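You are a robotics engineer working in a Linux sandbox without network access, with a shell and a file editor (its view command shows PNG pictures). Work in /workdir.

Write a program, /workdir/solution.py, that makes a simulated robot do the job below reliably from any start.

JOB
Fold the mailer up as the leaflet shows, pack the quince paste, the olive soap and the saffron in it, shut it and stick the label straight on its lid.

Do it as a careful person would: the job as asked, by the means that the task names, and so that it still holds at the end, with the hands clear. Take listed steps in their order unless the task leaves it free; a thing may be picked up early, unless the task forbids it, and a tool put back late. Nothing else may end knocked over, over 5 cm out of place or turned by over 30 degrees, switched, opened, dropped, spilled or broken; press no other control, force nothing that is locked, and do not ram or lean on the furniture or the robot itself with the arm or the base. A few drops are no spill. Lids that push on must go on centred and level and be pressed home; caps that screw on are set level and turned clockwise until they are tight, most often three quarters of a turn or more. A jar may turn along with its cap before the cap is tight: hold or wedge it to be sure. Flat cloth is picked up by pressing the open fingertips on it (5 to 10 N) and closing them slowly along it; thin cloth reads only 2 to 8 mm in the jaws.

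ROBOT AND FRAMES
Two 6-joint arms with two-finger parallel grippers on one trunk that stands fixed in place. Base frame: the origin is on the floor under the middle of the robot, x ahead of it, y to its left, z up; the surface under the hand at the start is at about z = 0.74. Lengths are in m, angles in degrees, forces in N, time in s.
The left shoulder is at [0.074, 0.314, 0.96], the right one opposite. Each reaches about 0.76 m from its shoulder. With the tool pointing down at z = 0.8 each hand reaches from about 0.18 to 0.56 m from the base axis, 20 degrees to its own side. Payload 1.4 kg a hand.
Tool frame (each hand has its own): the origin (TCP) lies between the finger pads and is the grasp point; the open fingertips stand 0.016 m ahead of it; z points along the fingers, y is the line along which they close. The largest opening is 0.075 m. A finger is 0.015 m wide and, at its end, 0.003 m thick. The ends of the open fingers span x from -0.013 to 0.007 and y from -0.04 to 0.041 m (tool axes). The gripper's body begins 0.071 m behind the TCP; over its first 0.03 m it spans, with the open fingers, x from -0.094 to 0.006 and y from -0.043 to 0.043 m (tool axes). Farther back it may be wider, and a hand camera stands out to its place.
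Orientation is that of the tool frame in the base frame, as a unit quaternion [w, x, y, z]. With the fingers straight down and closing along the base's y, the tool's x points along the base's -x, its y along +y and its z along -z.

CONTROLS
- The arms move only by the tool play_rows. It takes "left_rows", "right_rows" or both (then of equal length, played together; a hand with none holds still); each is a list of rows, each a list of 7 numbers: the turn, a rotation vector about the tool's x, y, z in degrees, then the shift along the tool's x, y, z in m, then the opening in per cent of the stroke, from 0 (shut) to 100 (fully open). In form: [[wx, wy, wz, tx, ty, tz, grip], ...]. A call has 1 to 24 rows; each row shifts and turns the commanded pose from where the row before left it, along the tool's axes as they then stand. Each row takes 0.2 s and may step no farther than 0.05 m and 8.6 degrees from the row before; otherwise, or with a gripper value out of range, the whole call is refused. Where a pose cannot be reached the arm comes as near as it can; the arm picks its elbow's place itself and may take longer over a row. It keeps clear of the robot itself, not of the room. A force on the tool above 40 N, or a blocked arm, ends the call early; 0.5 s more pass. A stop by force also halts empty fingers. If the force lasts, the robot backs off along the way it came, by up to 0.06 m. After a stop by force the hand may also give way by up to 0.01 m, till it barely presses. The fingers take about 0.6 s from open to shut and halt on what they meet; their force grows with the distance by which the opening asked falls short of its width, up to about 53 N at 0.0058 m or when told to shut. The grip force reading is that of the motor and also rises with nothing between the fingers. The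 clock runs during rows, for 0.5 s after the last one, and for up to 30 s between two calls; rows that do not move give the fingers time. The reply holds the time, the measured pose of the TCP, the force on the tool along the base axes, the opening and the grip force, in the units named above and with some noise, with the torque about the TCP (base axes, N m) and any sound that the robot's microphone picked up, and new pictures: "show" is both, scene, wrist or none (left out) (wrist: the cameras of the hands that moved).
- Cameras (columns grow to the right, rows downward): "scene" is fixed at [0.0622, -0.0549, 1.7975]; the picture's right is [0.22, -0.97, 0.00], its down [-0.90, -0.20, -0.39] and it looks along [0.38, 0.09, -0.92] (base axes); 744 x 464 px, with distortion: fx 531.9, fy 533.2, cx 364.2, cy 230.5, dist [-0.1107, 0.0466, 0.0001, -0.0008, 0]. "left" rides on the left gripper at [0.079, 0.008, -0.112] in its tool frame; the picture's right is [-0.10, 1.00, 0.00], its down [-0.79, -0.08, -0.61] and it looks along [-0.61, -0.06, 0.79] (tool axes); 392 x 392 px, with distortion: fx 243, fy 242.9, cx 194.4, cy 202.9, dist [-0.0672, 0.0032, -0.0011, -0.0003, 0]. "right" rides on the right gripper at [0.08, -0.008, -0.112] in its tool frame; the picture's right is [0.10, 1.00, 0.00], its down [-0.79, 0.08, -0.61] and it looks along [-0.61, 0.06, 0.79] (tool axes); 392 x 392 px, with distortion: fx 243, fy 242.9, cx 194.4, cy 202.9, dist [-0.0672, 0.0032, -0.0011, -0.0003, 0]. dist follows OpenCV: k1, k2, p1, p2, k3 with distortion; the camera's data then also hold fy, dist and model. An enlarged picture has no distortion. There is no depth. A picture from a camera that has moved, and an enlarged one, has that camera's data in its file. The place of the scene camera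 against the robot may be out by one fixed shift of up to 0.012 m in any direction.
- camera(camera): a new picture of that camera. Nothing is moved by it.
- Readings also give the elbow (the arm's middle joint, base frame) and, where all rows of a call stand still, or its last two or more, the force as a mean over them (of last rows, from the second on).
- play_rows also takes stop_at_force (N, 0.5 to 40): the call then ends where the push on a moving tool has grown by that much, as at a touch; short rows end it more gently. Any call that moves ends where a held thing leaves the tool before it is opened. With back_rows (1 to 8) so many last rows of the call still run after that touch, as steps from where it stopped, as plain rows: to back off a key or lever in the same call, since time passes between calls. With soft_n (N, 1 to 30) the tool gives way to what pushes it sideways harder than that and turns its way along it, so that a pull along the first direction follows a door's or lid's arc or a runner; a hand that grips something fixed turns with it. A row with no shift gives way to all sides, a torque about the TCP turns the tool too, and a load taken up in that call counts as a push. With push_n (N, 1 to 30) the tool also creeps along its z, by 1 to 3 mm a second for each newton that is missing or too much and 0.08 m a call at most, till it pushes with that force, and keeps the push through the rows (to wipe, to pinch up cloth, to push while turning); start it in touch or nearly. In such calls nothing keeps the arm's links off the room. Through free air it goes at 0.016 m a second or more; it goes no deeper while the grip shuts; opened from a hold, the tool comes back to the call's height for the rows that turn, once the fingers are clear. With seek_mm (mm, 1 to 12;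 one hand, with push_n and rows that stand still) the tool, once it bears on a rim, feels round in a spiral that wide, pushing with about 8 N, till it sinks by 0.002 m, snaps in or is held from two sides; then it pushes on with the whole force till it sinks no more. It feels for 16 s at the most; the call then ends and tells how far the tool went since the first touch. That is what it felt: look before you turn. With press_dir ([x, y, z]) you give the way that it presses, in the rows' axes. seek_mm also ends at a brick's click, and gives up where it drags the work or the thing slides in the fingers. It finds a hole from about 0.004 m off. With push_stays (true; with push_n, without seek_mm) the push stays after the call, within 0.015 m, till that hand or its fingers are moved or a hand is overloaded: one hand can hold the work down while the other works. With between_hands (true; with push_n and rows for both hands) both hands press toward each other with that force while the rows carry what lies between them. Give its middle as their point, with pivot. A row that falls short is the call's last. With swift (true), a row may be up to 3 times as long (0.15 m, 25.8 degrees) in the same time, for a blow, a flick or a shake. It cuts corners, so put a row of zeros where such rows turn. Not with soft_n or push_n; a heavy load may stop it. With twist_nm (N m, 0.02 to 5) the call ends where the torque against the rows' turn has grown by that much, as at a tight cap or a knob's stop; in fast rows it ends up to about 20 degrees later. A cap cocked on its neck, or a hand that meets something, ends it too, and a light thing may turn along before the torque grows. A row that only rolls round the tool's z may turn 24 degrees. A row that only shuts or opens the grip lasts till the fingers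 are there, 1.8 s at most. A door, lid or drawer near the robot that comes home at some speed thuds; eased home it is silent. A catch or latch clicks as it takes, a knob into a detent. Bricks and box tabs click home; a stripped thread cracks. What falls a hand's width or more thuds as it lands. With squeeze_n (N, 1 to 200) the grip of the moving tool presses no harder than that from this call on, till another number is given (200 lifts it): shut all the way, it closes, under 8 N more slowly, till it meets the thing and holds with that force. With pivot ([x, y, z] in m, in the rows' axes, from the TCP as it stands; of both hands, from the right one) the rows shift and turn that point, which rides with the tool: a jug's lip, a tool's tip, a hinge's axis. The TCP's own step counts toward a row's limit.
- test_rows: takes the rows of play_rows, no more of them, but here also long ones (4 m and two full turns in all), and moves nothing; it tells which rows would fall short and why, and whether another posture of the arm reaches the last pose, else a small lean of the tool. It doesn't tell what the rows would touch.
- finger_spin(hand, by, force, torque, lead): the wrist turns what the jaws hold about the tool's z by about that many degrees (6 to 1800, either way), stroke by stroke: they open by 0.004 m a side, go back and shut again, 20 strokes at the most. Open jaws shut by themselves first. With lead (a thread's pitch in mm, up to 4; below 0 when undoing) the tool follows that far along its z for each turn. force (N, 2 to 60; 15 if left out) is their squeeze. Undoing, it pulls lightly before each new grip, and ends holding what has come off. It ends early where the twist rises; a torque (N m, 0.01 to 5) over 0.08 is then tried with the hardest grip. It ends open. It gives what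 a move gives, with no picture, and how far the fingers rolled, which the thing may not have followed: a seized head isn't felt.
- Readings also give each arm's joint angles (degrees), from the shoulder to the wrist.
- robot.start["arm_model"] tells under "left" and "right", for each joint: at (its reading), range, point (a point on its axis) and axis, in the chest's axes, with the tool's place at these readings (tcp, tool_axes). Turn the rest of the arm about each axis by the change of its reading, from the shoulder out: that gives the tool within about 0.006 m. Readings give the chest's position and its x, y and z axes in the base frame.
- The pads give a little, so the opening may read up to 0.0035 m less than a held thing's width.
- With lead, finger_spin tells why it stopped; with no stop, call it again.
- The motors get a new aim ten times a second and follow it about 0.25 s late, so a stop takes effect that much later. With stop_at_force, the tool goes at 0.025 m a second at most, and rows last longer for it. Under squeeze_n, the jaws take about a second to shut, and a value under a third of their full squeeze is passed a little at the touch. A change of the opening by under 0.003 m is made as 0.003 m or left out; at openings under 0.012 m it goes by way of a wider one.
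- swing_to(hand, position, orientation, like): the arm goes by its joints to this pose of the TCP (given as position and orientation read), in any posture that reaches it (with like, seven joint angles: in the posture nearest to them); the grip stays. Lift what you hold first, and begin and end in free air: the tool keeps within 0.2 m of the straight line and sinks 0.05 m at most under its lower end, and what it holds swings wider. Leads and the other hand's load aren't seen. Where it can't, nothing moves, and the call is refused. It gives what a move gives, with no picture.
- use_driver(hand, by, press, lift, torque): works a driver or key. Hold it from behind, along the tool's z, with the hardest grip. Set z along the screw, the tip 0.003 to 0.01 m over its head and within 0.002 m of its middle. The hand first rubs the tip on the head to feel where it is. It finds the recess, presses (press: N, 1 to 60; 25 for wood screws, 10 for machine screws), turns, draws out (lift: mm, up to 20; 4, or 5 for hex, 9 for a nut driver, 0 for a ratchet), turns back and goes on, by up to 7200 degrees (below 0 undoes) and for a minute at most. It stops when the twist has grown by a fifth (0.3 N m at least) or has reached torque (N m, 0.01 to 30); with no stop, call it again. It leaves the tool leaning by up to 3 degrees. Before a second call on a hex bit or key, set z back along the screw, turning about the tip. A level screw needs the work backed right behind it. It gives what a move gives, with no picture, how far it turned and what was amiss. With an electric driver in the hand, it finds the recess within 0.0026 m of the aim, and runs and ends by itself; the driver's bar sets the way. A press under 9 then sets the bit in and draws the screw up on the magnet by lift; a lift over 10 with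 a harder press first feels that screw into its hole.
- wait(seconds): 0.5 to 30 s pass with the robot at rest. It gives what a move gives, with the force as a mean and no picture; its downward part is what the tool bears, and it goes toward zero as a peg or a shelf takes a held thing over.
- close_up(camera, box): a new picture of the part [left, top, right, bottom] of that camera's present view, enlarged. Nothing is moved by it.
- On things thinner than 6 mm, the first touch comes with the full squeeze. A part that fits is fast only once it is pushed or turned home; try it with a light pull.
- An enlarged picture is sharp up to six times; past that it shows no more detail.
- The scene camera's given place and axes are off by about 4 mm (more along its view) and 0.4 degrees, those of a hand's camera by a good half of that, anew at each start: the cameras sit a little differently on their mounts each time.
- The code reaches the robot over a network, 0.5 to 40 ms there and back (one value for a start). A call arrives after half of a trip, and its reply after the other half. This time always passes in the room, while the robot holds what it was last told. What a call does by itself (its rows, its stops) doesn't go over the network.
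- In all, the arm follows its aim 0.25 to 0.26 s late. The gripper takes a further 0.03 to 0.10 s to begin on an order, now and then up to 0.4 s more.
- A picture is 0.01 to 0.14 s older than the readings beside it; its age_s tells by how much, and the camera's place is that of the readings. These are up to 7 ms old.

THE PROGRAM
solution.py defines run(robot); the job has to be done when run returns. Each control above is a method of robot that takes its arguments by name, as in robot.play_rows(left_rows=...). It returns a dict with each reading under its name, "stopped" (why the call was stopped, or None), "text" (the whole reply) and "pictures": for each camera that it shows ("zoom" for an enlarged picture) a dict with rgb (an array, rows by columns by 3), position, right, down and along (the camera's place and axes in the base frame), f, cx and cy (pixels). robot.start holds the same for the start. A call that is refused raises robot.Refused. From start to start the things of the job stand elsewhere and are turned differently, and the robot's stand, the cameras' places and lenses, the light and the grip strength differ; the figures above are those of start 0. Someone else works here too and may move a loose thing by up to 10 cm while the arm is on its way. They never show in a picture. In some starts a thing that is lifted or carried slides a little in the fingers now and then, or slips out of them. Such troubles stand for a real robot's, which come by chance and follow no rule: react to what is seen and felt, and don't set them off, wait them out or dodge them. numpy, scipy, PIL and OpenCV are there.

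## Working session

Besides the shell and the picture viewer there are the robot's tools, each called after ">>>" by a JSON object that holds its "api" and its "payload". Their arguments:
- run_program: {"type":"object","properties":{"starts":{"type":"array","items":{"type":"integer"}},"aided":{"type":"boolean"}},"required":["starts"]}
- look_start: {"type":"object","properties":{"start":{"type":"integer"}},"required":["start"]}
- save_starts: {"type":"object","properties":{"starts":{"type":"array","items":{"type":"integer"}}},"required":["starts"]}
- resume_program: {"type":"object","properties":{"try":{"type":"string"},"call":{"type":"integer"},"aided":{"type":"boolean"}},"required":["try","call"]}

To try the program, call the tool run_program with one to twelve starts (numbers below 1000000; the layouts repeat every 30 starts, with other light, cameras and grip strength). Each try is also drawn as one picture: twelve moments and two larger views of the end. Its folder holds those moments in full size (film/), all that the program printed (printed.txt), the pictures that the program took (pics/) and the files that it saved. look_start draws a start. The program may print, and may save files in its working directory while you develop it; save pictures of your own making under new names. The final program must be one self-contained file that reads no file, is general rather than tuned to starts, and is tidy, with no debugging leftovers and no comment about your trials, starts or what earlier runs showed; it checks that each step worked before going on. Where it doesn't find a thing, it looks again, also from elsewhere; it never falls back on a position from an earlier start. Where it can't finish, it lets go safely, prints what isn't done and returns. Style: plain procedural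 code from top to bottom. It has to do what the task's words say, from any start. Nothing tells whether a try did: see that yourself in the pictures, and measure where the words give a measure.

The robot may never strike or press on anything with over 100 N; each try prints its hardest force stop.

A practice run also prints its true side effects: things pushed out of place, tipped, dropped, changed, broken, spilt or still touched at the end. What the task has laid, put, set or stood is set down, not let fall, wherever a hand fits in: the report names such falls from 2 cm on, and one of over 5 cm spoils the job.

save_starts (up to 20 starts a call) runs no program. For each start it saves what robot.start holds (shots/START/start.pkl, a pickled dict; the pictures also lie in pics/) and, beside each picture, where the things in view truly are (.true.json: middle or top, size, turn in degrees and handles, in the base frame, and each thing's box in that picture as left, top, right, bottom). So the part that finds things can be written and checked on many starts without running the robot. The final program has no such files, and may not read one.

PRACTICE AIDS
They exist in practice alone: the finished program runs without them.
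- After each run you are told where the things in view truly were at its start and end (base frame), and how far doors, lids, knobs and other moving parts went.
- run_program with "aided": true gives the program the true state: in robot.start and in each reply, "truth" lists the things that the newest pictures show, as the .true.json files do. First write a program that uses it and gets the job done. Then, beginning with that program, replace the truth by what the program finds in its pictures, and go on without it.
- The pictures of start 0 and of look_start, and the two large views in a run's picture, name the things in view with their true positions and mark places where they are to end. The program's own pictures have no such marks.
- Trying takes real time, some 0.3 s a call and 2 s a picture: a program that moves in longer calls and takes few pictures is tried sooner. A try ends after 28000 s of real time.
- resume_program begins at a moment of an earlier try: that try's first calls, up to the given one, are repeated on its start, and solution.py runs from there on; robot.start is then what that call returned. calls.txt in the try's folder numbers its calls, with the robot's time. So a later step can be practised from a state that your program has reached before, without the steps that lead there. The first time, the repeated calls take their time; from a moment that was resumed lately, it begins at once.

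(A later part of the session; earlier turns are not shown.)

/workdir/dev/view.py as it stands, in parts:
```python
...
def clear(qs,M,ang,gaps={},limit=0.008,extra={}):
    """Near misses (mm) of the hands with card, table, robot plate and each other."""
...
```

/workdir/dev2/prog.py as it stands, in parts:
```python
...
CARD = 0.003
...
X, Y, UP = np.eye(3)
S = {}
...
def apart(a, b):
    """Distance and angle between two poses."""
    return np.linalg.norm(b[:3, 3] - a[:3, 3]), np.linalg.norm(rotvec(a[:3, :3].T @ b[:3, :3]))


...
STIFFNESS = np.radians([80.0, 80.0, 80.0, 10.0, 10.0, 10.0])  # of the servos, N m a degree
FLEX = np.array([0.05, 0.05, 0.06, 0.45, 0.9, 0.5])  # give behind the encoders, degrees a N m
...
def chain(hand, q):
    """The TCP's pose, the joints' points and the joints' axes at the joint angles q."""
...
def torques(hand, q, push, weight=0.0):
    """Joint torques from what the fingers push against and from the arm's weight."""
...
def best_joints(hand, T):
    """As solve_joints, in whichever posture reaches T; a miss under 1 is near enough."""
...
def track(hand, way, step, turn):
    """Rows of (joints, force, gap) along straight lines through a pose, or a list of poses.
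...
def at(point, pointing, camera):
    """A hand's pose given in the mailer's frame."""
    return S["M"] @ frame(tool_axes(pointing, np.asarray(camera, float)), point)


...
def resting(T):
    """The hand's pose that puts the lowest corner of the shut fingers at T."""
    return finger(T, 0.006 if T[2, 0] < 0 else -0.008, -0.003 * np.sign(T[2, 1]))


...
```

>>> {"api": "run_program", "payload": {"starts": [25,32,28,19,0,10,15,6], "aided": true}}

```text
start 25: the program ran to its end; ended at 62 s after 51 calls; force stops 0; side effects: none; picture: runs/076_start25/film.png
truly, at the start (base frame, m): mailer middle [0.35, 0.046, 0.741], turned -58.0 degrees; quince paste middle [0.22, 0.32, 0.749], turned -96.0 degrees; mailer inside top [0.353, 0.049, 0.743], turned -58.0 degrees; olive soap middle [0.446, 0.321, 0.749], turned 20.0 degrees; saffron middle [0.386, -0.241, 0.748], turned 13.0 degrees; label middle [0.53, -0.228, 0.815], turned -73.0 degrees; mailer left back ear middle [0.362, 0.188, 0.741], turned to 0.0 degrees (shut 90.0, open 0.0); mailer right front ear middle [0.338, -0.095, 0.741], turned to -0.0 degrees (shut 90.0, open 0.0); mailer left outer wall middle [0.283, 0.154, 0.741], turned to -0.0 degrees (shut 90.0, open 0.0); mailer left wall top middle [0.265, 0.184, 0.741], turned to 0.0 degrees (shut 90.0, open 0.0); mailer left lid wing middle [0.44, 0.227, 0.741], turned to 0.0 degrees (shut 90.0, open 0.0); mailer left inner wall middle [0.246, 0.214, 0.741], turned to 0.0 degrees (shut 90.0, open 0.0); mailer right outer wall middle [0.416, -0.061, 0.741], turned to -0.0 degrees (shut 90.0, open 0.0); mailer front wall middle [0.277, 0.001, 0.741], turned to 0.0 degrees (shut 90.0, open 0.0); mailer right wall top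 middle [0.435, -0.091, 0.741], turned to 0.0 degrees (shut 90.0, open 0.0); mailer back wall middle [0.424, 0.092, 0.741], turned to -0.0 degrees (shut 90.0, open 0.0)
truly, at the end (base frame, m): mailer middle [0.35, 0.046, 0.741], turned -58.0 degrees; quince paste middle [0.22, 0.32, 0.749], turned -96.0 degrees; mailer inside top [0.353, 0.049, 0.743], turned -58.0 degrees; olive soap middle [0.382, 0.492, 0.749], turned 31.0 degrees; saffron middle [0.386, -0.241, 0.748], turned 13.0 degrees; label middle [0.53, -0.228, 0.815], turned -73.0 degrees; mailer left inner wall middle [0.246, 0.214, 0.741], turned to 0.0 degrees (shut 90.0, open 0.0); mailer left wall top middle [0.265, 0.184, 0.741], turned to 0.0 degrees (shut 90.0, open 0.0); mailer left outer wall middle [0.283, 0.154, 0.741], turned to -0.0 degrees (shut 90.0, open 0.0); mailer left front ear middle [0.218, 0.098, 0.741], turned to -0.0 degrees (shut 90.0, open 0.0); mailer left back ear middle [0.362, 0.188, 0.741], turned to 0.0 degrees (shut 90.0, open 0.0); mailer left lid wing middle [0.44, 0.227, 0.741], turned to 0.0 degrees (shut 90.0, open 0.0); mailer front wall middle [0.277, 0.001, 0.741], turned to 0.0 degrees (shut 90.0, open 0.0); mailer back wall middle [0.424, 0.092, 0.741], turned to -0.0 degrees (shut 90.0, open 0.0); mailer lid middle [0.496, 0.137, 0.741], turned to -0.0 degrees (shut 90.0, open 0.0); mailer tuck flap middle [0.565, 0.18, 0.741], turned to -0.0 degrees (shut 90.0, open 0.0)
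truly, parts that move: mailer left back ear turns from 90 (shut) to 0 (open) degrees: 0 at the start, 0 to 0 on the way, 0 at the end; mailer right front ear turns from 90 (shut) to 0 (open) degrees: -0 at the start, -0 to -0 on the way, -0 at the end; mailer left outer wall turns from 90 (shut) to 0 (open) degrees: -0 at the start, -0 to -0 on the way, -0 at the end; mailer left wall top turns from 90 (shut) to 0 (open) degrees: 0 at the start, 0 to 0 on the way, 0 at the end; mailer left lid wing turns from 90 (shut) to 0 (open) degrees: 0 at the start, 0 to 0 on the way, 0 at the end; mailer left inner wall turns from 90 (shut) to 0 (open) degrees: 0 at the start, 0 to 0 on the way, 0 at the end; mailer right outer wall turns from 90 (shut) to 0 (open) degrees: -0 at the start, -0 to -0 on the way, -0 at the end; mailer front wall turns from 90 (shut) to 0 (open) degrees: 0 at the start, 0 to 0 on the way, 0 at the end

start 32: the program ran to its end; ended at 341 s after 202 calls; force stops 0; side effects: none; picture: runs/076_start32/film.png
truly, at the start (base frame, m): mailer middle [0.399, 0.12, 0.741], turned -80.0 degrees; quince paste middle [0.583, 0.336, 0.749], turned 77.0 degrees; mailer inside top [0.403, 0.12, 0.743], turned -80.0 degrees; olive soap middle [0.395, 0.443, 0.749], turned 170.0 degrees; saffron middle [0.289, -0.078, 0.748], turned 166.0 degrees; label middle [0.568, -0.28, 0.815], turned -63.0 degrees; mailer left front ear middle [0.295, 0.216, 0.741], turned to -0.0 degrees (shut 90.0, open 0.0); mailer left wall top middle [0.37, 0.279, 0.741], turned to 0.0 degrees (shut 90.0, open 0.0); mailer left outer wall middle [0.376, 0.244, 0.741], turned to -0.0 degrees (shut 90.0, open 0.0); mailer left inner wall middle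 [0.364, 0.313, 0.741], turned to 0.0 degrees (shut 90.0, open 0.0); mailer front wall middle [0.314, 0.104, 0.741], turned to 0.0 degrees (shut 90.0, open 0.0); mailer left back ear middle [0.462, 0.247, 0.741], turned to 0.0 degrees (shut 90.0, open 0.0); mailer back wall middle [0.484, 0.135, 0.741], turned to -0.0 degrees (shut 90.0, open 0.0); mailer left lid wing middle [0.549, 0.255, 0.741], turned to 0.0 degrees (shut 90.0, open 0.0); mailer right front ear middle [0.336, -0.008, 0.741], turned to -0.0 degrees (shut 90.0, open 0.0); mailer lid middle [0.568, 0.15, 0.741], turned to -0.0 degrees (shut 90.0, open 0.0)
truly, at the end (base frame, m): mailer middle [0.386, 0.046, 0.741], turned -23.0 degrees; quince paste middle [0.475, 0.503, 0.749], turned 84.0 degrees; mailer inside top [0.388, 0.05, 0.743], turned -23.0 degrees; olive soap middle [0.38, 0.504, 0.749], turned -149.0 degrees; saffron middle [0.383, -0.201, 0.748], turned 105.0 degrees; label middle [0.568, -0.28, 0.815], turned -63.0 degrees; mailer tuck flap middle [0.432, 0.154, 0.881], turned to -3.3 degrees (shut 90.0, open 0.0); mailer left lid wing middle [0.336, 0.198, 0.8], turned to -7.1 degrees (shut 90.0, open 0.0); mailer front wall middle [0.353, -0.031, 0.754], turned to 23.1 degrees (shut 90.0, open 0.0); mailer right front ear middle [0.459, -0.074, 0.754], turned to 0.1 degrees (shut 90.0, open 0.0); mailer lid middle [0.432, 0.154, 0.8], turned to 86.2 degrees (shut 90.0, open 0.0); mailer left front ear middle [0.249, 0.014, 0.754], turned to 0.1 degrees (shut 90.0, open 0.0); mailer left back ear middle [0.314, 0.169, 0.744], turned to 0.1 degrees (shut 90.0, open 0.0); label feeder middle [0.605, -0.262, 0.777], turned -63.0 degrees; mailer right outer wall middle [0.502, -0.003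, 0.742], turned to 0.3 degrees (shut 90.0, open 0.0); mailer back wall middle [0.42, 0.126, 0.745], turned to 5.3 degrees (shut 90.0, open 0.0)
truly, parts that move: mailer left front ear turns from 90 (shut) to 0 (open) degrees: -0 at the start, -0 to 0.1 on the way, 0.1 at the end; mailer left wall top turns from 90 (shut) to 0 (open) degrees: 0 at the start, 0 to 0 on the way, 0 at the end; mailer left outer wall turns from 90 (shut) to 0 (open) degrees: -0 at the start, -0 to 0.2 on the way, 0.1 at the end; mailer left inner wall turns from 90 (shut) to 0 (open) degrees: 0 at the start, 0 to 0 on the way, -0 at the end; mailer front wall turns from 90 (shut) to 0 (open) degrees: 0 at the start, 0 to 53.4 on the way, 23.1 at the end; mailer left back ear turns from 90 (shut) to 0 (open) degrees: 0 at the start, 0 to 0.1 on the way, 0.1 at the end; mailer back wall turns from 90 (shut) to 0 (open) degrees: -0 at the start, -0 to 19.6 on the way, 5.3 at the end; mailer left lid wing turns from 90 (shut) to 0 (open) degrees: 0 at the start, -19.1 to 0 on the way, -7.1 at the end

start 28: the program ran to its end; ended at 245 s after 148 calls; force stops 0; side effects: parcel is still touched; parcel flap is still touched; picture: runs/076_start28/film.png
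truly, at the start (base frame, m): mailer middle [0.433, 0.012, 0.741], turned -95.0 degrees; quince paste middle [0.449, 0.293, 0.749], turned 173.0 degrees; mailer inside top [0.437, 0.012, 0.743], turned -95.0 degrees; olive soap middle [0.544, 0.355, 0.749], turned -106.0 degrees; saffron middle [0.357, -0.366, 0.748], turned -146.0 degrees; label middle [0.524, -0.251, 0.815], turned -105.0 degrees; mailer left front ear middle [0.358, 0.133, 0.741], turned to -0.0 degrees (shut 90.0, open 0.0); mailer front wall middle [0.347, 0.02, 0.741], turned to 0.0 degrees (shut 90.0, open 0.0); mailer left outer wall middle [0.444, 0.138, 0.741], turned to -0.0 degrees (shut 90.0, open 0.0); mailer right front ear middle [0.338, -0.094, 0.741], turned to -0.0 degrees (shut 90.0, open 0.0); mailer left wall top middle [0.447, 0.174, 0.741], turned to 0.0 degrees (shut 90.0, open 0.0); mailer left inner wall middle [0.45, 0.209, 0.741], turned to 0.0 degrees (shut 90.0, open 0.0); mailer right outer wall middle [0.422, -0.113, 0.741], turned to -0.0 degrees (shut 90.0, open 0.0); mailer right wall top middle [0.418, -0.149, 0.741], turned to 0.0 degrees (shut 90.0, open 0.0); mailer left back ear middle [0.527, 0.118, 0.741], turned to 0.0 degrees (shut 90.0, open 0.0); mailer right inner wall middle [0.415, -0.184, 0.741], turned to 0.0 degrees (shut 90.0, open 0.0)
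truly, at the end (base frame, m): mailer middle [0.425, 0.074, 0.745], turned -9.0 degrees; quince paste middle [0.502, 0.493, 0.749], turned -96.0 degrees; mailer inside top [0.425, 0.078, 0.746], turned -9.0 degrees; olive soap middle [0.4, 0.492, 0.749], turned -150.0 degrees; saffron middle [0.357, -0.366, 0.748], turned -146.0 degrees; label middle [0.524, -0.251, 0.815], turned -105.0 degrees; mailer tuck flap middle [0.454, 0.257, 0.79], turned to 146.1 degrees (shut 90.0, open 0.0); mailer lid middle [0.451, 0.238, 0.763], turned to 24.9 degrees (shut 90.0, open 0.0); mailer front wall middle [0.411, -0.007, 0.763], turned to 23.0 degrees (shut 90.0, open 0.0); mailer back wall middle [0.438, 0.16, 0.742], turned to 3.7 degrees (shut 90.0, open 0.0); mailer right lid wing middle [0.556, 0.222, 0.764], turned to 0.0 degrees (shut 90.0, open 0.0); mailer left outer wall middle [0.3, 0.094, 0.745], turned to 0.2 degrees (shut 90.0, open 0.0); mailer left front ear middle [0.299, 0.012, 0.763], turned to 0.1 degrees (shut 90.0, open 0.0); mailer right back ear middle [0.55, 0.14, 0.742], turned to 0.1 degrees (shut 90.0, open 0.0); mailer left back ear middle [0.326, 0.176, 0.742], turned to 0.2 degrees (shut 90.0, open 0.0); mailer left lid wing middle [0.347, 0.255, 0.763], turned to 0.0 degrees (shut 90.0, open 0.0)
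truly, parts that move: mailer left front ear turns from 90 (shut) to 0 (open) degrees: -0 at the start, -0 to 0.1 on the way, 0.1 at the end; mailer front wall turns from 90 (shut) to 0 (open) degrees: 0 at the start, 0 to 54.2 on the way, 23 at the end; mailer left outer wall turns from 90 (shut) to 0 (open) degrees: -0 at the start, -0 to 0.2 on the way, 0.2 at the end; mailer right front ear turns from 90 (shut) to 0 (open) degrees: -0 at the start, -0 to 0.1 on the way, 0.1 at the end; mailer left wall top turns from 90 (shut) to 0 (open) degrees: 0 at the start, 0 to 0.1 on the way, 0.1 at the end; mailer left inner wall turns from 90 (shut) to 0 (open) degrees: 0 at the start, 0 to 0 on the way, 0 at the end; mailer right outer wall turns from 90 (shut) to 0 (open) degrees: -0 at the start, -0 to -0 on the way, -0 at the end; mailer right wall top turns from 90 (shut) to 0 (open) degrees: 0 at the start, 0 to 0 on the way, 0 at the end

start 19: the program ran to its end; ended at 302 s after 179 calls; force stops 0; side effects: none; picture: runs/076_start19/film.png
truly, at the start (base frame, m): mailer middle [0.445, 0.057, 0.741], turned -102.0 degrees; quince paste middle [0.455, 0.404, 0.749], turned -130.0 degrees; mailer inside top [0.449, 0.057, 0.743], turned -102.0 degrees; olive soap middle [0.69, 0.205, 0.749], turned -26.0 degrees; saffron middle [0.705, -0.121, 0.748], turned 51.0 degrees; label middle [0.513, -0.293, 0.815], turned -74.0 degrees; mailer right inner wall middle [0.404, -0.135, 0.741], turned to 0.0 degrees (shut 90.0, open 0.0); mailer right front ear middle [0.338, -0.036, 0.741], turned to -0.0 degrees (shut 90.0, open 0.0); mailer right wall top middle [0.411, -0.101, 0.741], turned to 0.0 degrees (shut 90.0, open 0.0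); mailer right outer wall middle [0.419, -0.066, 0.741], turned to -0.0 degrees (shut 90.0, open 0.0); mailer left front ear middle [0.386, 0.187, 0.741], turned to -0.0 degrees (shut 90.0, open 0.0); mailer front wall middle [0.361, 0.076, 0.741], turned to 0.0 degrees (shut 90.0, open 0.0); mailer right back ear middle [0.504, -0.072, 0.741], turned to 0.0 degrees (shut 90.0, open 0.0); mailer left outer wall middle [0.472, 0.181, 0.741], turned to -0.0 degrees (shut 90.0, open 0.0); mailer left wall top middle [0.479, 0.216, 0.741], turned to 0.0 degrees (shut 90.0, open 0.0); mailer left inner wall middle [0.487, 0.25, 0.741], turned to 0.0 degrees (shut 90.0, open 0.0)
truly, at the end (base frame, m): mailer middle [0.414, 0.102, 0.741], turned -2.0 degrees; quince paste middle [0.48, 0.492, 0.749], turned -96.0 degrees; mailer inside top [0.414, 0.106, 0.743], turned -2.0 degrees; olive soap middle [0.381, 0.494, 0.749], turned 30.0 degrees; saffron middle [0.372, -0.211, 0.748], turned 71.0 degrees; label middle [0.513, -0.293, 0.815], turned -74.0 degrees; mailer tuck flap middle [0.418, 0.213, 0.87], turned to 59.1 degrees (shut 90.0, open 0.0); mailer left lid wing middle [0.313, 0.233, 0.8], turned to -1.3 degrees (shut 90.0, open 0.0); mailer lid middle [0.419, 0.228, 0.8], turned to 76.1 degrees (shut 90.0, open 0.0); label feeder middle [0.553, -0.281, 0.777], turned -74.0 degrees; mailer left back ear middle [0.304, 0.191, 0.745], turned to 0.3 degrees (shut 90.0, open 0.0); mailer right lid wing middle [0.525, 0.225, 0.8], turned to -1.3 degrees (shut 90.0, open 0.0); mailer back wall middle [0.417, 0.188, 0.745], turned to 5.6 degrees (shut 90.0, open 0.0); mailer left front ear middle [0.297, 0.024, 0.754], turned to 0.0 degrees (shut 90.0, open 0.0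); mailer front wall middle [0.411, 0.019, 0.754], turned to 23.7 degrees (shut 90.0, open 0.0); mailer left outer wall middle [0.288, 0.107, 0.741], turned to -0.2 degrees (shut 90.0, open 0.0)
truly, parts that move: mailer right inner wall turns from 90 (shut) to 0 (open) degrees: 0 at the start, 0 to 0 on the way, -0 at the end; mailer right front ear turns from 90 (shut) to 0 (open) degrees: -0 at the start, -0 to 0.1 on the way, 0.1 at the end; mailer right wall top turns from 90 (shut) to 0 (open) degrees: 0 at the start, 0 to 0 on the way, 0 at the end; mailer right outer wall turns from 90 (shut) to 0 (open) degrees: -0 at the start, -0 to 0.4 on the way, 0.4 at the end; mailer left front ear turns from 90 (shut) to 0 (open) degrees: -0 at the start, -0 to -0 on the way, 0 at the end; mailer front wall turns from 90 (shut) to 0 (open) degrees: 0 at the start, 0 to 54.2 on the way, 23.7 at the end; mailer right back ear turns from 90 (shut) to 0 (open) degrees: 0 at the start, 0 to 0.1 on the way, 0.1 at the end; mailer left outer wall turns from 90 (shut) to 0 (open) degrees: -0 at the start, -0.2 to -0 on the way, -0.2 at the end

start 0: the program ran to its end; ended at 202 s after 123 calls; force stops 0; side effects: none; picture: runs/076_start0/film.png
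truly, at the start (base frame, m): mailer middle [0.369, 0.075, 0.741], turned -60.0 degrees; quince paste middle [0.47, 0.502, 0.749], turned 112.0 degrees; mailer inside top [0.372, 0.077, 0.743], turned -60.0 degrees; olive soap middle [0.623, 0.391, 0.749], turned -141.0 degrees; saffron middle [0.456, -0.208, 0.748], turned 3.0 degrees; label middle [0.535, -0.246, 0.815], turned -104.0 degrees; mailer left inner wall middle [0.271, 0.246, 0.741], turned to 0.0 degrees (shut 90.0, open 0.0); label feeder middle [0.575, -0.255, 0.777], turned -104.0 degrees; mailer left wall top middle [0.288, 0.215, 0.741], turned to 0.0 degrees (shut 90.0, open 0.0); mailer left lid wing middle [0.465, 0.252, 0.741], turned to 0.0 degrees (shut 90.0, open 0.0); mailer left back ear middle [0.386, 0.216, 0.741], turned to 0.0 degrees (shut 90.0, open 0.0); mailer right front ear middle [0.351, -0.066, 0.741], turned to -0.0 degrees (shut 90.0, open 0.0); mailer left outer wall middle [0.306, 0.184, 0.741], turned to -0.0 degrees (shut 90.0, open 0.0); mailer right inner wall middle [0.467, -0.096, 0.741], turned to 0.0 degrees (shut 90.0, open 0.0)
truly, at the end (base frame, m): mailer middle [0.408, 0.094, 0.741], turned -4.0 degrees; quince paste middle [0.47, 0.502, 0.749], turned 112.0 degrees; mailer inside top [0.409, 0.098, 0.743], turned -4.0 degrees; olive soap middle [0.39, 0.487, 0.749], turned -149.0 degrees; saffron middle [0.456, -0.208, 0.748], turned 3.0 degrees; label middle [0.535, -0.246, 0.815], turned -104.0 degrees; mailer back wall middle [0.414, 0.18, 0.741], turned to -0.0 degrees (shut 90.0, open 0.0); mailer front wall middle [0.403, 0.01, 0.754], turned to 23.8 degrees (shut 90.0, open 0.0); mailer left outer wall middle [0.283, 0.102, 0.742], turned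 to 0.0 degrees (shut 90.0, open 0.0); mailer left back ear middle [0.3, 0.186, 0.742], turned to 0.1 degrees (shut 90.0, open 0.0); mailer left front ear middle [0.289, 0.019, 0.754], turned to 0.0 degrees (shut 90.0, open 0.0); mailer left wall top middle [0.247, 0.104, 0.742], turned to -0.0 degrees (shut 90.0, open 0.0); mailer right outer wall middle [0.534, 0.086, 0.742], turned to 0.0 degrees (shut 90.0, open 0.0); mailer right back ear middle [0.527, 0.171, 0.742], turned to 0.0 degrees (shut 90.0, open 0.0); mailer lid middle [0.42, 0.265, 0.742], turned to 0.0 degrees (shut 90.0, open 0.0); mailer right front ear middle [0.516, 0.004, 0.754], turned to 0.1 degrees (shut 90.0, open 0.0)
truly, parts that move: mailer left inner wall turns from 90 (shut) to 0 (open) degrees: 0 at the start, 0 to 0 on the way, -0 at the end; mailer left wall top turns from 90 (shut) to 0 (open) degrees: 0 at the start, 0 to 0 on the way, -0 at the end; mailer left lid wing turns from 90 (shut) to 0 (open) degrees: 0 at the start, 0 to 0.1 on the way, 0.1 at the end; mailer left back ear turns from 90 (shut) to 0 (open) degrees: 0 at the start, 0 to 0.1 on the way, 0.1 at the end; mailer right front ear turns from 90 (shut) to 0 (open) degrees: -0 at the start, -0 to 0.1 on the way, 0.1 at the end; mailer left outer wall turns from 90 (shut) to 0 (open) degrees: -0 at the start, -0 to -0 on the way, 0 at the end; mailer right inner wall turns from 90 (shut) to 0 (open) degrees: 0 at the start, 0 to 0 on the way, -0 at the end; mailer left front ear turns from 90 (shut) to 0 (open) degrees: -0 at the start, -0 to -0 on the way, 0 at the end

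start 10: the program ran to its end; ended at 504 s after 263 calls; force stops 0; side effects: parcel front is still touched; picture: runs/076_start10/film.png
truly, at the start (base frame, m): mailer middle [0.517, 0.128, 0.741], turned 13.0 degrees; quince paste middle [0.433, 0.536, 0.749], turned 103.0 degrees; mailer inside top [0.516, 0.132, 0.743], turned 13.0 degrees; olive soap middle [0.586, 0.528, 0.749], turned -175.0 degrees; saffron middle [0.407, -0.254, 0.748], turned -112.0 degrees; label middle [0.505, -0.18, 0.815], turned -90.0 degrees; mailer left inner wall middle [0.325, 0.085, 0.741], turned to 0.0 degrees (shut 90.0, open 0.0); mailer left wall top middle [0.359, 0.092, 0.741], turned to 0.0 degrees (shut 90.0, open 0.0); mailer left lid wing middle [0.376, 0.272, 0.741], turned to 0.0 degrees (shut 90.0, open 0.0); mailer left front ear middle [0.425, 0.02, 0.741], turned to -0.0 degrees (shut 90.0, open 0.0); mailer left back ear middle [0.387, 0.186, 0.741], turned to 0.0 degrees (shut 90.0, open 0.0); mailer left outer wall middle [0.394, 0.1, 0.741], turned to -0.0 degrees (shut 90.0, open 0.0); mailer lid middle [0.479, 0.295, 0.741], turned to -0.0 degrees (shut 90.0, open 0.0); mailer tuck flap middle [0.462, 0.374, 0.741], turned to -0.0 degrees (shut 90.0, open 0.0); mailer back wall middle [0.498, 0.212, 0.741], turned to -0.0 degrees (shut 90.0, open 0.0); mailer front wall middle [0.536, 0.044, 0.741], turned to 0.0 degrees (shut 90.0, open 0.0)
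truly, at the end (base frame, m): mailer middle [0.411, 0.156, 0.742], turned -96.0 degrees; quince paste middle [0.433, 0.536, 0.749], turned 103.0 degrees; mailer inside top [0.415, 0.156, 0.743], turned -96.0 degrees; olive soap middle [0.586, 0.528, 0.749], turned -175.0 degrees; saffron middle [0.407, -0.254, 0.748], turned -112.0 degrees; label middle [0.505, -0.18, 0.815], turned -90.0 degrees; mailer left front ear middle [0.358, 0.275, 0.772], turned to -22.5 degrees (shut 90.0, open 0.0); mailer front wall middle [0.355, 0.163, 0.774], turned to 86.8 degrees (shut 90.0, open 0.0); mailer left outer wall middle [0.424, 0.282, 0.742], turned to 0.5 degrees (shut 90.0, open 0.0); mailer left wall top middle [0.428, 0.317, 0.742], turned to 1.2 degrees (shut 90.0, open 0.0); mailer back wall middle [0.464, 0.151, 0.774], turned to 90.4 degrees (shut 90.0, open 0.0); mailer left back ear middle [0.49, 0.257, 0.773], turned to -37.1 degrees (shut 90.0, open 0.0); mailer left lid wing middle [0.486, 0.255, 0.858], turned to 0.1 degrees (shut 90.0, open 0.0); mailer lid middle [0.474, 0.149, 0.858], turned to -11.9 degrees (shut 90.0, open 0.0); mailer right front ear middle [0.369, 0.07, 0.774], turned to 88.3 degrees (shut 90.0, open 0.0); mailer left inner wall middle [0.432, 0.352, 0.744], turned to 1.2 degrees (shut 90.0, open 0.0)
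truly, parts that move: mailer left inner wall turns from 90 (shut) to 0 (open) degrees: 0 at the start, 0 to 1.2 on the way, 1.2 at the end; mailer left wall top turns from 90 (shut) to 0 (open) degrees: 0 at the start, 0 to 2 on the way, 1.2 at the end; mailer left lid wing turns from 90 (shut) to 0 (open) degrees: 0 at the start, 0 to 0.1 on the way, 0.1 at the end; mailer left front ear turns from 90 (shut) to 0 (open) degrees: -0 at the start, -48.1 to 0.1 on the way, -22.5 at the end; mailer left back ear turns from 90 (shut) to 0 (open) degrees: 0 at the start, -70 to 0.1 on the way, -37.1 at the end; mailer left outer wall turns from 90 (shut) to 0 (open) degrees: -0 at the start, -0 to 8.3 on the way, 0.5 at the end; mailer lid turns from 90 (shut) to 0 (open) degrees: -0 at the start, -32 to 11.7 on the way, -11.9 at the end; mailer tuck flap turns from 90 (shut) to 0 (open) degrees: -0 at the start, -0 to 55.8 on the way, 19.6 at the end

start 15: the program ran to its end; ended at 63 s after 51 calls; force stops 0; side effects: none; picture: runs/076_start15/film.png
truly, at the start (base frame, m): mailer middle [0.408, -0.028, 0.741], turned -9.0 degrees; quince paste middle [0.325, 0.422, 0.749], turned 145.0 degrees; mailer inside top [0.409, -0.024, 0.743], turned -9.0 degrees; olive soap middle [0.264, 0.285, 0.749], turned -21.0 degrees; saffron middle [0.272, -0.2, 0.748], turned -16.0 degrees; label middle [0.398, -0.232, 0.815], turned -119.0 degrees; mailer left lid wing middle [0.331, 0.158, 0.741], turned to 0.0 degrees (shut 90.0, open 0.0); mailer tuck flap middle [0.448, 0.222, 0.741], turned to -0.0 degrees (shut 90.0, open 0.0); mailer lid middle [0.435, 0.141, 0.741], turned to -0.0 degrees (shut 90.0, open 0.0); mailer left back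 ear middle [0.309, 0.074, 0.741], turned to 0.0 degrees (shut 90.0, open 0.0); mailer back wall middle [0.422, 0.058, 0.741], turned to -0.0 degrees (shut 90.0, open 0.0); mailer left front ear middle [0.282, -0.094, 0.741], turned to -0.0 degrees (shut 90.0, open 0.0); mailer left outer wall middle [0.284, -0.008, 0.741], turned to -0.0 degrees (shut 90.0, open 0.0); mailer left wall top middle [0.248, -0.002, 0.741], turned to 0.0 degrees (shut 90.0, open 0.0); mailer right lid wing middle [0.54, 0.125, 0.741], turned to 0.0 degrees (shut 90.0, open 0.0); mailer left inner wall middle [0.214, 0.003, 0.741], turned to 0.0 degrees (shut 90.0, open 0.0)
truly, at the end (base frame, m): mailer middle [0.408, -0.028, 0.741], turned -9.0 degrees; quince paste middle [0.325, 0.422, 0.749], turned 145.0 degrees; olive soap middle [0.264, 0.285, 0.749], turned -21.0 degrees; saffron middle [0.272, -0.2, 0.748], turned -16.0 degrees; label middle [0.398, -0.232, 0.815], turned -119.0 degrees; label feeder middle [0.434, -0.251, 0.777], turned -119.0 degrees; mailer tuck flap middle [0.448, 0.222, 0.741], turned to -0.0 degrees (shut 90.0, open 0.0)
truly, parts that move: mailer left lid wing turns from 90 (shut) to 0 (open) degrees: 0 at the start, 0 to 0 on the way, 0 at the end; mailer tuck flap turns from 90 (shut) to 0 (open) degrees: -0 at the start, -0 to -0 on the way, -0 at the end; mailer lid turns from 90 (shut) to 0 (open) degrees: -0 at the start, -0 to -0 on the way, -0 at the end; mailer left back ear turns from 90 (shut) to 0 (open) degrees: 0 at the start, 0 to 0 on the way, 0 at the end; mailer back wall turns from 90 (shut) to 0 (open) degrees: -0 at the start, -0 to -0 on the way, -0 at the end; mailer left front ear turns from 90 (shut) to 0 (open) degrees: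 -0 at the start, -0 to -0 on the way, -0 at the end; mailer left outer wall turns from 90 (shut) to 0 (open) degrees: -0 at the start, -0 to -0 on the way, -0 at the end; mailer left wall top turns from 90 (shut) to 0 (open) degrees: 0 at the start, 0 to 0 on the way, 0 at the end

start 6: the program ran to its end; ended at 244 s after 145 calls; force stops 0; side effects: none; picture: runs/076_start6/film.png
truly, at the start (base frame, m): mailer middle [0.375, 0.099, 0.741], turned -94.0 degrees; quince paste middle [0.376, 0.475, 0.749], turned 48.0 degrees; mailer inside top [0.379, 0.099, 0.743], turned -94.0 degrees; olive soap middle [0.537, 0.481, 0.749], turned 96.0 degrees; saffron middle [0.35, -0.19, 0.748], turned 175.0 degrees; label middle [0.565, -0.252, 0.815], turned -50.0 degrees; mailer right front ear middle [0.282, -0.008, 0.741], turned to -0.0 degrees (shut 90.0, open 0.0); mailer left inner wall middle [0.389, 0.296, 0.741], turned to 0.0 degrees (shut 90.0, open 0.0); mailer left wall top middle [0.387, 0.26, 0.741], turned to 0.0 degrees (shut 90.0, open 0.0); mailer right wall top middle [0.363, -0.062, 0.741], turned to 0.0 degrees (shut 90.0, open 0.0); mailer right outer wall middle [0.366, -0.027, 0.741], turned to -0.0 degrees (shut 90.0, open 0.0); mailer right inner wall middle [0.36, -0.098, 0.741], turned to 0.0 degrees (shut 90.0, open 0.0); mailer left outer wall middle [0.384, 0.225, 0.741], turned to -0.0 degrees (shut 90.0, open 0.0); mailer left front ear middle [0.298, 0.219, 0.741], turned to -0.0 degrees (shut 90.0, open 0.0); mailer front wall middle [0.289, 0.105, 0.741], turned to 0.0 degrees (shut 90.0, open 0.0); mailer left back ear middle [0.468, 0.206, 0.741], turned to 0.0 degrees (shut 90.0, open 0.0)
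truly, at the end (base frame, m): mailer middle [0.391, 0.034, 0.741], turned -22.0 degrees; quince paste middle [0.387, 0.496, 0.749], turned 30.0 degrees; mailer inside top [0.392, 0.038, 0.743], turned -22.0 degrees; olive soap middle [0.537, 0.481, 0.749], turned 96.0 degrees; saffron middle [0.35, -0.19, 0.748], turned 175.0 degrees; label middle [0.565, -0.252, 0.815], turned -50.0 degrees; mailer tuck flap middle [0.435, 0.142, 0.881], turned to -3.2 degrees (shut 90.0, open 0.0); mailer left lid wing middle [0.338, 0.186, 0.8], turned to -8.5 degrees (shut 90.0, open 0.0); mailer front wall middle [0.359, -0.043, 0.754], turned to 23.6 degrees (shut 90.0, open 0.0); mailer right front ear middle [0.465, -0.085, 0.754], turned to 0.0 degrees (shut 90.0, open 0.0); mailer lid middle [0.435, 0.143, 0.8], turned to 86.5 degrees (shut 90.0, open 0.0); label feeder middle [0.596, -0.226, 0.777], turned -50.0 degrees; mailer left front ear middle [0.254, 0.001, 0.754], turned to 0.0 degrees (shut 90.0, open 0.0); mailer left back ear middle [0.317, 0.156, 0.744], turned to 0.0 degrees (shut 90.0, open 0.0); mailer right outer wall middle [0.507, -0.013, 0.742], turned to 0.3 degrees (shut 90.0, open 0.0); mailer right wall top middle [0.541, -0.027, 0.742], turned to 0.1 degrees (shut 90.0, open 0.0)
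truly, parts that move: mailer right front ear turns from 90 (shut) to 0 (open) degrees: -0 at the start, -0 to -0 on the way, 0 at the end; mailer left inner wall turns from 90 (shut) to 0 (open) degrees: 0 at the start, 0 to 0 on the way, 0 at the end; mailer left wall top turns from 90 (shut) to 0 (open) degrees: 0 at the start, 0 to 0 on the way, 0 at the end; mailer right wall top turns from 90 (shut) to 0 (open) degrees: 0 at the start, 0 to 0.1 on the way, 0.1 at the end; mailer right outer wall turns from 90 (shut) to 0 (open) degrees: -0 at the start, -0 to 0.3 on the way, 0.3 at the end; mailer right inner wall turns from 90 (shut) to 0 (open) degrees: 0 at the start, 0 to 0 on the way, 0 at the end; mailer left outer wall turns from 90 (shut) to 0 (open) degrees: -0 at the start, -0 to 0.3 on the way, 0.2 at the end; mailer left front ear turns from 90 (shut) to 0 (open) degrees: -0 at the start, -0 to 0.1 on the way, 0 at the end
```

```bash
cd /workdir; cat > /tmp/s <<'E'
#!/bin/bash
# summary of a run's starts: /tmp/s [prefix] [tail lines]
cd /workdir; p=${1:-$(ls runs | tail -1 | cut -c1-3)}
for d in runs/${p}_*; do echo "## $d"; tail -${2:-3} $d/log.txt | cut -c1-${3:-230}; done
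E
chmod +x /tmp/s; /tmp/s
```

```text
## runs/076_start0
.raise_back() @118-120 TROUBLE stopped in row 8 (right hand): the arm was blocked (hand on something outside); the commanded pose is now the measured one M(405,99,-4.1) t0 mine[0.0,0.0,0.0] fr24 tu24
TROUBLE stopped in row 8 (right hand): the arm was blocked (hand on something outside); the commanded pose is now the measured one ['fold_back_wall:1219', 'raise_back:1188', 'press:1109', 'go:411', 'drive:402']
== end @123 202s real 312s cpu 15s M(405,99,-4.1) t0 mine[0.0,0.0,0.0] fr24 tu24
## runs/076_start10
.latch_side(right) @244-260 TROUBLE the right side's tabs don't click M(423,153,-96.2) t0 mine[0.1,-0.8,-0.6] ba90 fr87 LBE-37 LFE-22 li-12 RBE89 RFE88 RI65 RO51 RT41 tu20
TROUBLE the right side's tabs don't click ['fold_right_side:1419', 'fold_side:1407', 'latch_side:1401']
== end @263 504s real 842s cpu 22s M(423,153,-96.2) t0 mine[0.1,-0.8,-0.6] ba90 fr87 LBE-37 LFE-22 li-12 RBE89 RFE88 RI65 RO51 RT41 tu20
## runs/076_start15
.find(olive soap) @35-48 TROUBLE the olive soap is not to be seen M(409,-32,-8.9) t0 mine[0.0,0.0,-0.0] 
TROUBLE the olive soap is not to be seen ['clear_table:1000', 'find:821']
== end @51 63s real 95s cpu 7s M(409,-32,-8.9) t0 mine[0.0,0.0,-0.0] 
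## runs/076_start19
.crease_back() @161-173 301s M(412,102,-1.9) t0 mine[1.0,-1.0,-1.0] ba6 fr24 li76 tu59
TROUBLE the back wall doesn't stay up ['fold_back_wall:1222']
== end @179 301s real 453s cpu 18s M(412,102,-1.9) t0 mine[0.0,0.0,0.0] ba6 fr24 li76 tu59
## runs/076_start25
.shove(quince paste) @46-48 TROUBLE a move fell short M(347,47,-58.3) t0 mine[-0.0,0.0,-0.0] 
TROUBLE a move fell short ['clear_table:1003', '<genexpr>:1003', 'set_aside:981', 'shove:936', 'go:411', 'drive:402']
== end @51 62s real 103s cpu 7s M(347,47,-58.3) t0 mine[-0.0,0.0,-0.0] 
## runs/076_start28
.crease_back() @143-145 TROUBLE stopped in row 4 (right hand): the arm was blocked; the commanded pose is now the measured one M(404,74,-8.7) t4 mine[2.4,29.7,5.0] ba4 fr23 li25 tu146
TROUBLE stopped in row 4 (right hand): the arm was blocked; the commanded pose is now the measured one ['fold_back_wall:1220', 'crease_back:1201', 'press:1109', 'go:411', 'drive:402']
== end @148 245s real 389s cpu 15s M(404,74,-8.7) t4 mine[2.4,29.7,5.0] ba4 fr23 li25 tu146
## runs/076_start32
.crease_back() @184-196 340s M(387,34,-22.4) t0 mine[0.7,75.2,19.0] ba5 fr23 LW-7 li86 RW-7 tu-3
TROUBLE the back wall doesn't stay up ['fold_back_wall:1222']
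== end @202 340s real 485s cpu 18s M(387,34,-22.4) t0 mine[0.0,0.0,0.0] ba5 fr23 LW-7 li86 RW-7 tu-3
## runs/076_start6
.crease_back() @126-138 244s M(381,28,-22.2) t0 mine[-2.7,78.7,19.0] ba5 fr24 LW-8 li86 RW-8 tu-3
TROUBLE the back wall doesn't stay up ['fold_back_wall:1222']
== end @145 244s real 392s cpu 15s M(381,28,-22.2) t0 mine[0.0,0.0,0.0] ba5 fr24 LW-8 li86 RW-8 tu-3
```

```bash
cd /workdir; for k in 6 19 28 0 10; do echo "## $k"; grep -E "raise_back|crease_back|press|unpress" runs/076_start$k/calls_log.txt | head -7 | cut -c1-170; done
```

```text
## 6
119 198s press:1108 |r p[-14,7,63] e[0,1,-3] F[0,-1,2] g0 |M(408,102,-3.2) t0 mine[0.0,0.0,0.0] fr24 tu24
120 200s press:1109 |r p[-16,27,5] e[-1,1,1] F[0,0,14] g0 |M(408,101,-3.2) t0 mine[-0.1,1.0,0.0] fr24 tu24
121 203s raise_back:1189 |l p[19,300,45] e[-1,1,0] F[-5,-4,1] g0 |M(408,102,-3.2) t0 mine[0.0,0.0,0.0] fr24 tu24
122 205s raise_back:1190 |l p[19,275,5] e[-1,1,-1] F[4,3,-1] g0 |M(408,102,-3.2) t0 mine[0.0,0.0,0.0] fr24 tu24
123 211s raise_back:1191 |l p[20,164,117] e[0,2,22] F[0,5,5] g0 |M(408,101,-3.2) t0 mine[-0.1,1.0,0.0] fr24 li59 tu51
124 215s raise_back:1191 |l p[24,54,56] e[4,5,2] F[1,5,0] g0 |M(409,98,-4.2) t0 mine[-1.3,3.9,1.0] ba12 fr24 li135 tu-19
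125 216s raise_back:1195 |l p[22,89,47] e[2,0,5] F[-3,-2,5] g0 |M(409,98,-4.2) t0 mine[-1.3,3.9,1.0] ba4 fr24 li123 tu-2
## 19
154 255s press:1108 |r p[-14,9,68] e[0,3,2] F[-1,-2,2] g1 |M(413,101,-2.9) t0 mine[-0.0,0.0,0.0] fr24 tu24
155 257s press:1109 |r p[-17,27,5] e[-3,1,1] F[-1,-2,15] g0 |M(413,101,-2.9) t0 mine[-0.0,0.0,0.0] fr24 tu24
156 260s raise_back:1189 |l p[23,300,44] e[3,1,-1] F[-4,-5,1] g0 |M(413,101,-2.9) t0 mine[-0.0,0.0,0.0] fr24 tu24
157 262s raise_back:1190 |l p[21,274,6] e[1,0,-1] F[3,3,-2] g0 |M(413,101,-2.9) t0 mine[-0.0,0.0,0.0] fr24 tu24
158 267s raise_back:1191 |l p[22,163,121] e[2,1,26] F[0,4,5] g0 |M(413,100,-2.9) t0 mine[-0.1,1.0,0.0] fr24 li57 tu52
159 272s raise_back:1191 |l p[19,26,85] e[-1,-23,31] F[2,0,4] g0 |M(413,100,-2.9) t0 mine[-0.1,1.0,0.0] fr24 li124 tu67
160 274s raise_back:1195 |l p[18,70,108] e[-2,-19,67] F[-3,-3,21] g0 |M(413,100,-2.9) t0 mine[-0.1,1.0,0.0] fr24 li99 tu77
## 28
136 222s press:1108 |r p[-13,8,68] e[1,2,3] F[-2,-2,2] g0 |M(411,103,-3.7) t0 mine[-0.0,0.0,0.0] fr24 tu25
137 225s press:1109 |r p[-14,25,6] e[1,-1,2] F[-1,-2,15] g0 |M(411,103,-3.7) t0 mine[-0.0,0.0,0.0] fr24 tu25
138 227s raise_back:1189 |l p[20,299,43] e[0,0,-2] F[-4,-2,0] g0 |M(411,103,-3.7) t0 mine[-0.0,0.0,0.0] fr24 tu25
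139 230s raise_back:1190 |l p[20,275,4] e[0,1,-2] F[3,5,-2] g0 |M(411,103,-3.7) t0 mine[-0.0,0.0,0.0] fr24 tu25
140 235s raise_back:1191 |l p[22,166,121] e[2,4,25] F[3,4,3] g0 |M(411,103,-3.7) t0 mine[-0.0,0.0,0.0] fr24 li52 tu60
141 239s raise_back:1191 |l p[32,44,92] e[12,-6,38] F[-2,5,14] g0 |M(412,91,-7.7) t0 mine[-2.7,11.7,4.0] fr24 li77 tu113
142 241s raise_back:1195 |l p[43,107,60] e[23,18,19] F[-1,4,7] g0 |M(412,91,-7.7) t0 mine[-2.7,11.7,4.0] fr24 li34 tu150
## 0
119 200s press:1108 |r p[-19,4,63] e[-4,-2,-2] F[0,-1,2] g0 |M(405,99,-4.1) t0 mine[0.0,0.0,0.0] fr24 tu24
120 202s press:1109 |r p[-12,30,12] e[3,4,8] F[1,0,0] g0 |M(405,99,-4.1) t0 mine[0.0,0.0,0.0] fr24 tu24
  !! 120 press:1109 stopped in row 8 (right hand): the arm was blocked (hand on something outside); the commanded pose is now the measured one  
## 10
158 310s press:1108 |r p[-14,7,65] e[0,1,0] F[-2,-2,2] g0 |M(414,100,4.8) t0 mine[0.0,0.0,-0.0] fr24 tu25
159 312s press:1109 |r p[-14,26,6] e[0,0,2] F[-1,-1,17] g0 |M(414,100,4.8) t0 mine[0.0,0.0,-0.0] fr24 tu25
160 314s raise_back:1189 |l p[22,297,43] e[2,-2,-2] F[-4,-4,2] g0 |M(414,100,4.8) t0 mine[0.0,0.0,-0.0] fr24 tu25
161 316s raise_back:1190 |l p[22,271,4] e[2,-3,-2] F[2,3,-2] g0 |M(414,100,4.8) t0 mine[0.0,0.0,-0.0] fr24 tu25
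162 322s raise_back:1191 |l p[20,158,95] e[0,-4,-1] F[0,3,0] g0 |M(414,100,4.8) t0 mine[0.0,0.0,-0.0] ba37 fr24 li12 tu26
163 326s raise_back:1191 |l p[22,45,53] e[2,-5,-1] F[0,3,-1] g0 |M(415,96,2.8) t0 mine[-0.8,4.0,2.0] ba101 fr24 li2 tu26
164 328s raise_back:1195 |l p[23,87,38] e[3,-1,-3] F[-3,0,2] g0 |M(415,96,2.8) t0 mine[-0.8,4.0,2.0] ba51 fr24 tu25
```

View /workdir/runs/076_start28/film.png

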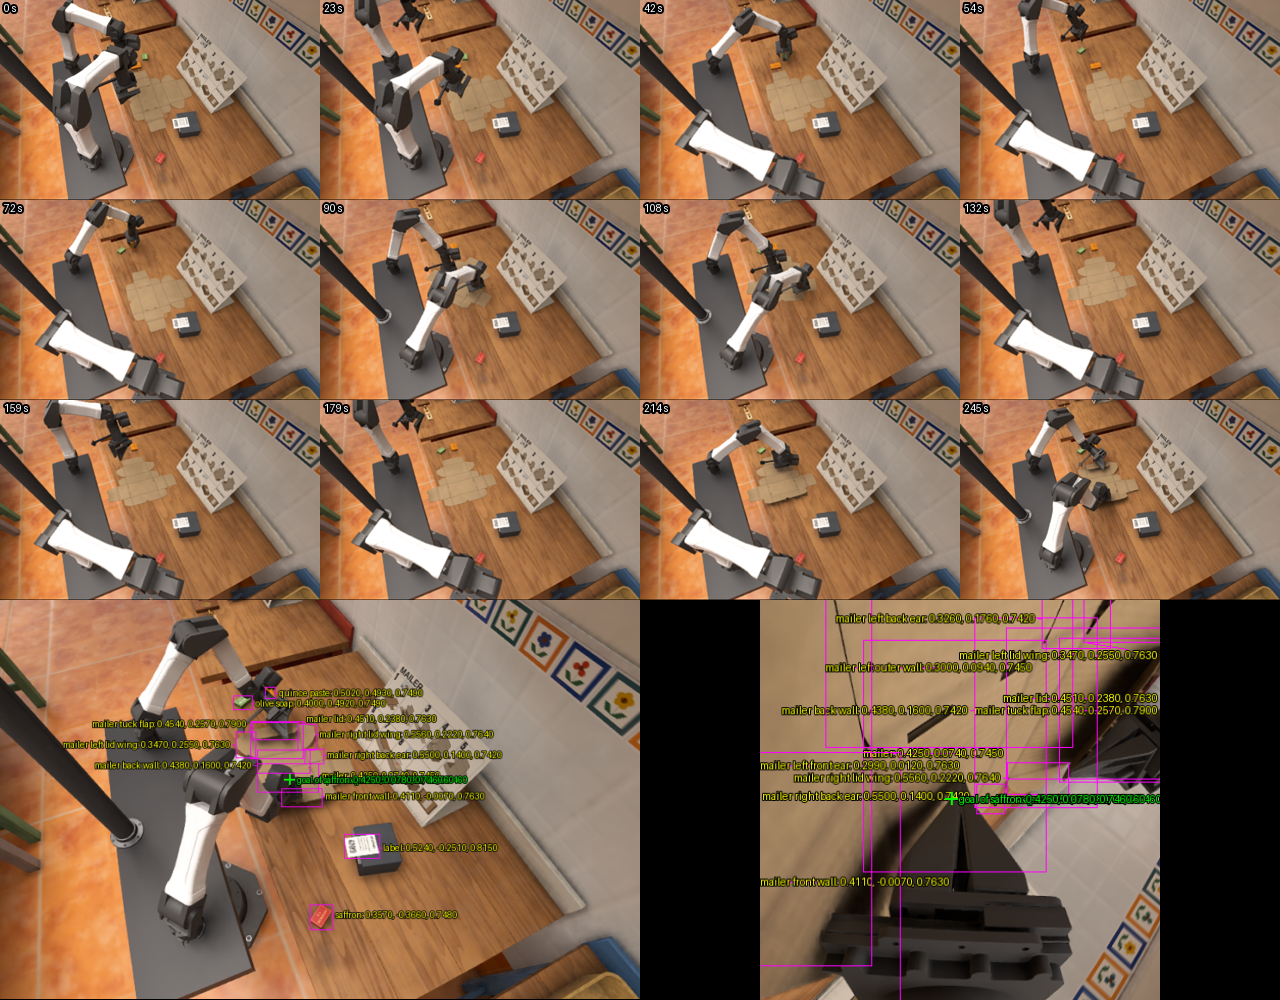

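```bash
cd /workdir; cat > dev2/an.py <<'E'
import sys,pickle,glob,types; sys.path[:0]=['/workdir/dev2','/workdir/dev']
import prog as P
from prog import *
np.set_printoptions(precision=1,suppress=True,linewidth=200)
def load(run,n):
    s,arms,d=pickle.load(open(f'/workdir/runs/{run}/S{n}.pkl','rb')); S.clear(); S.update(s); S.update(arms); return d
def log(run): return {e['n']:e for e in pickle.load(open(f'/workdir/runs/{run}/log.pkl','rb'))}
def shots(run):
    out=pickle.load(open(f'/workdir/runs/{run}/shots.pkl','rb'))
    return out
def opened(shot):
    p=dict(shot['pic']); p['rgb']=cv2.imdecode(p['rgb'],1); p['log']=np.log(cv2.GaussianBlur(np.float32(p['rgb']),(0,0),0.7)+4); return p
E
cat > /tmp/t.py <<'E'
import sys; sys.path.insert(0,'/workdir/dev2')
from an import *
for k,n in ((0,118),(6,118),(19,153),(28,135),(10,157),(32,176)):
    try: load(f'076_start{k}',n)
    except Exception as e: print(k,e); continue
    T=resting(at((-0.02,0.025,CARD/2),[0.4,0.55,-0.75],-X)); q,m=best_joints('right',T); S['right']['aim']=q
    rows=track('right',(T,-18*UP),0.015,5); q,f,_=rows[-1]; d=-torques('right',q,f)/STIFFNESS; d2=d-FLEX*torques('right',q,f,1.0)+FLEX*torques('right',q,f*0,1.0)
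    print(k,q,f,d,np.array(apart(chain('right',q)[0],chain('right',q+d)[0]))*[1000,1],S['right']['errors'][:6],S['right']['errors'][6:9]*1000)
E
python3 /tmp/t.py; grep -h "!!" runs/076_start{0,28,25}/calls_log.txt | cut -c1-400; grep -rn -i "blocked" runs/*/log.txt runs/*/printed.txt | cut -c1-200 | head -20
```

```text
0 [ 45.5  46.7 105.2 -14.   87.   58.4] [  0.    0.  -10.4] [-0.   3.8  2.4  9.1  2.1 -1.6] [91.5 15.5] [ 0.7 -1.1 -0.1 -1.6  3.5 -1.5] [-8.3 12.5 -0.9]
6 [ 47.7  47.5 104.  -13.6  87.9  59.4] [  0.    0.  -10.3] [-0.   3.8  2.4  9.1  1.9 -1.5] [91.6 15.5] [-0.2 -1.3  1.7  1.9  0.8 -0.9] [5.4 0.4 0.1]
19 [ 47.8  46.  106.4 -14.5  87.8  59.3] [  0.    0.  -10.4] [-0.   3.8  2.4  9.2  2.  -1.6] [91.5 15.6] [ 0.3 -1.1  0.8  3.3  1.8  0.3] [16.   3.5 -2.5]
28 [ 45.4  50.2  98.8 -11.1  86.7  58.1] [  0.    0.  -10.1] [-0.   3.9  2.4  8.8  2.  -1.5] [91.6 15.2] [ 0.6 -1.5  1.7 -1.4  2.1 -0.6] [-16.9   2.7   2.1]
10 [ 45.8  47.5 103.7 -12.6  81.3  52. ] [  0.    0.  -10.8] [-0.   3.9  2.4  9.   2.9 -1.6] [91.3 15.5] [-0.1 -1.7  1.4 -1.9  0.1 -0.8] [11.9  1.5 -0.3]
32 [ 49.2  46.8 104.8 -13.8  89.1  60.7] [  0.    0.  -10.3] [-0.   3.8  2.4  9.1  1.8 -1.5] [91.6 15.5] [-0.6 -2.1  2.4  3.6 -0.5 -2.2] [23.7 -3.8 -1.6]
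  !! 120 press:1109 stopped in row 8 (right hand): the arm was blocked (hand on something outside); the commanded pose is now the measured one  
  !! 145 press:1109 stopped in row 4 (right hand): the arm was blocked; the commanded pose is now the measured one  
  !! 48 shove:936   left hand out of reach, approached as far as the arm can: row 6 (row 6: the arm would meet the robot's body; short by 0.012 m and 0.0 degrees)
runs/076_start0/log.txt:24:  !! 120 press:1109 stopped in row 8 (right hand): the arm was blocked (hand on something outside); the commanded pose is now the measured one  
runs/076_start0/log.txt:25:.raise_back() @118-120 TROUBLE stopped in row 8 (right hand): the arm was blocked (hand on something outside); the commanded pose is now the measured one M(405,99,-4.1) t0 m
runs/076_start0/log.txt:26:TROUBLE stopped in row 8 (right hand): the arm was blocked (hand on something outside); the commanded pose is now the measured one ['fold_back_wall:1219', 'raise_back:1188',
runs/076_start28/log.txt:29:  !! 145 press:1109 stopped in row 4 (right hand): the arm was blocked; the commanded pose is now the measured one  
runs/076_start28/log.txt:30:.crease_back() @143-145 TROUBLE stopped in row 4 (right hand): the arm was blocked; the commanded pose is now the measured one M(404,74,-8.7) t4 mine[2.4,29.7,5.0] ba4 fr23
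runs/076_start28/log.txt:31:TROUBLE stopped in row 4 (right hand): the arm was blocked; the commanded pose is now the measured one ['fold_back_wall:1220', 'crease_back:1201', 'press:1109', 'go:411', '
runs/024_start16/printed.txt:22:call 63 stopped: stopped in row 10 (right hand): the arm was blocked (hand on something outside); the commanded pose is now the measured one
runs/032_start10/printed.txt:1:call 54 stopped: stopped in row 9 (right hand): the arm was blocked (hand on something outside); the commanded pose is now the measured one
runs/033_start10/printed.txt:2:call 55 stopped: stopped in row 1 (right hand): the arm was blocked (hand on something outside); the commanded pose is now the measured one
runs/033_start10/printed.txt:17:call 63 stopped: stopped in row 1 (right hand): the arm was blocked; the commanded pose is now the measured one
runs/033_start10/printed.txt:36:call 75 stopped: stopped in row 1 (right hand): the arm was blocked (hand on something outside); the commanded pose is now the measured one
runs/034_start10/printed.txt:2:call 57 stopped: stopped in row 1 (right hand): the arm was blocked (hand on something outside); the commanded pose is now the measured one
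runs/034_start10/printed.txt:7:call 70 stopped: stopped in row 1 (right hand): the arm was blocked; the commanded pose is now the measured one
runs/034_start10/printed.txt:12:call 88 stopped: stopped in row 1 (right hand): the arm was blocked (hand on something outside); the commanded pose is now the measured one
runs/034_start10/printed.txt:17:call 101 stopped: stopped in row 1 (right hand): the arm was blocked (hand on something outside); the commanded pose is now the measured one
```

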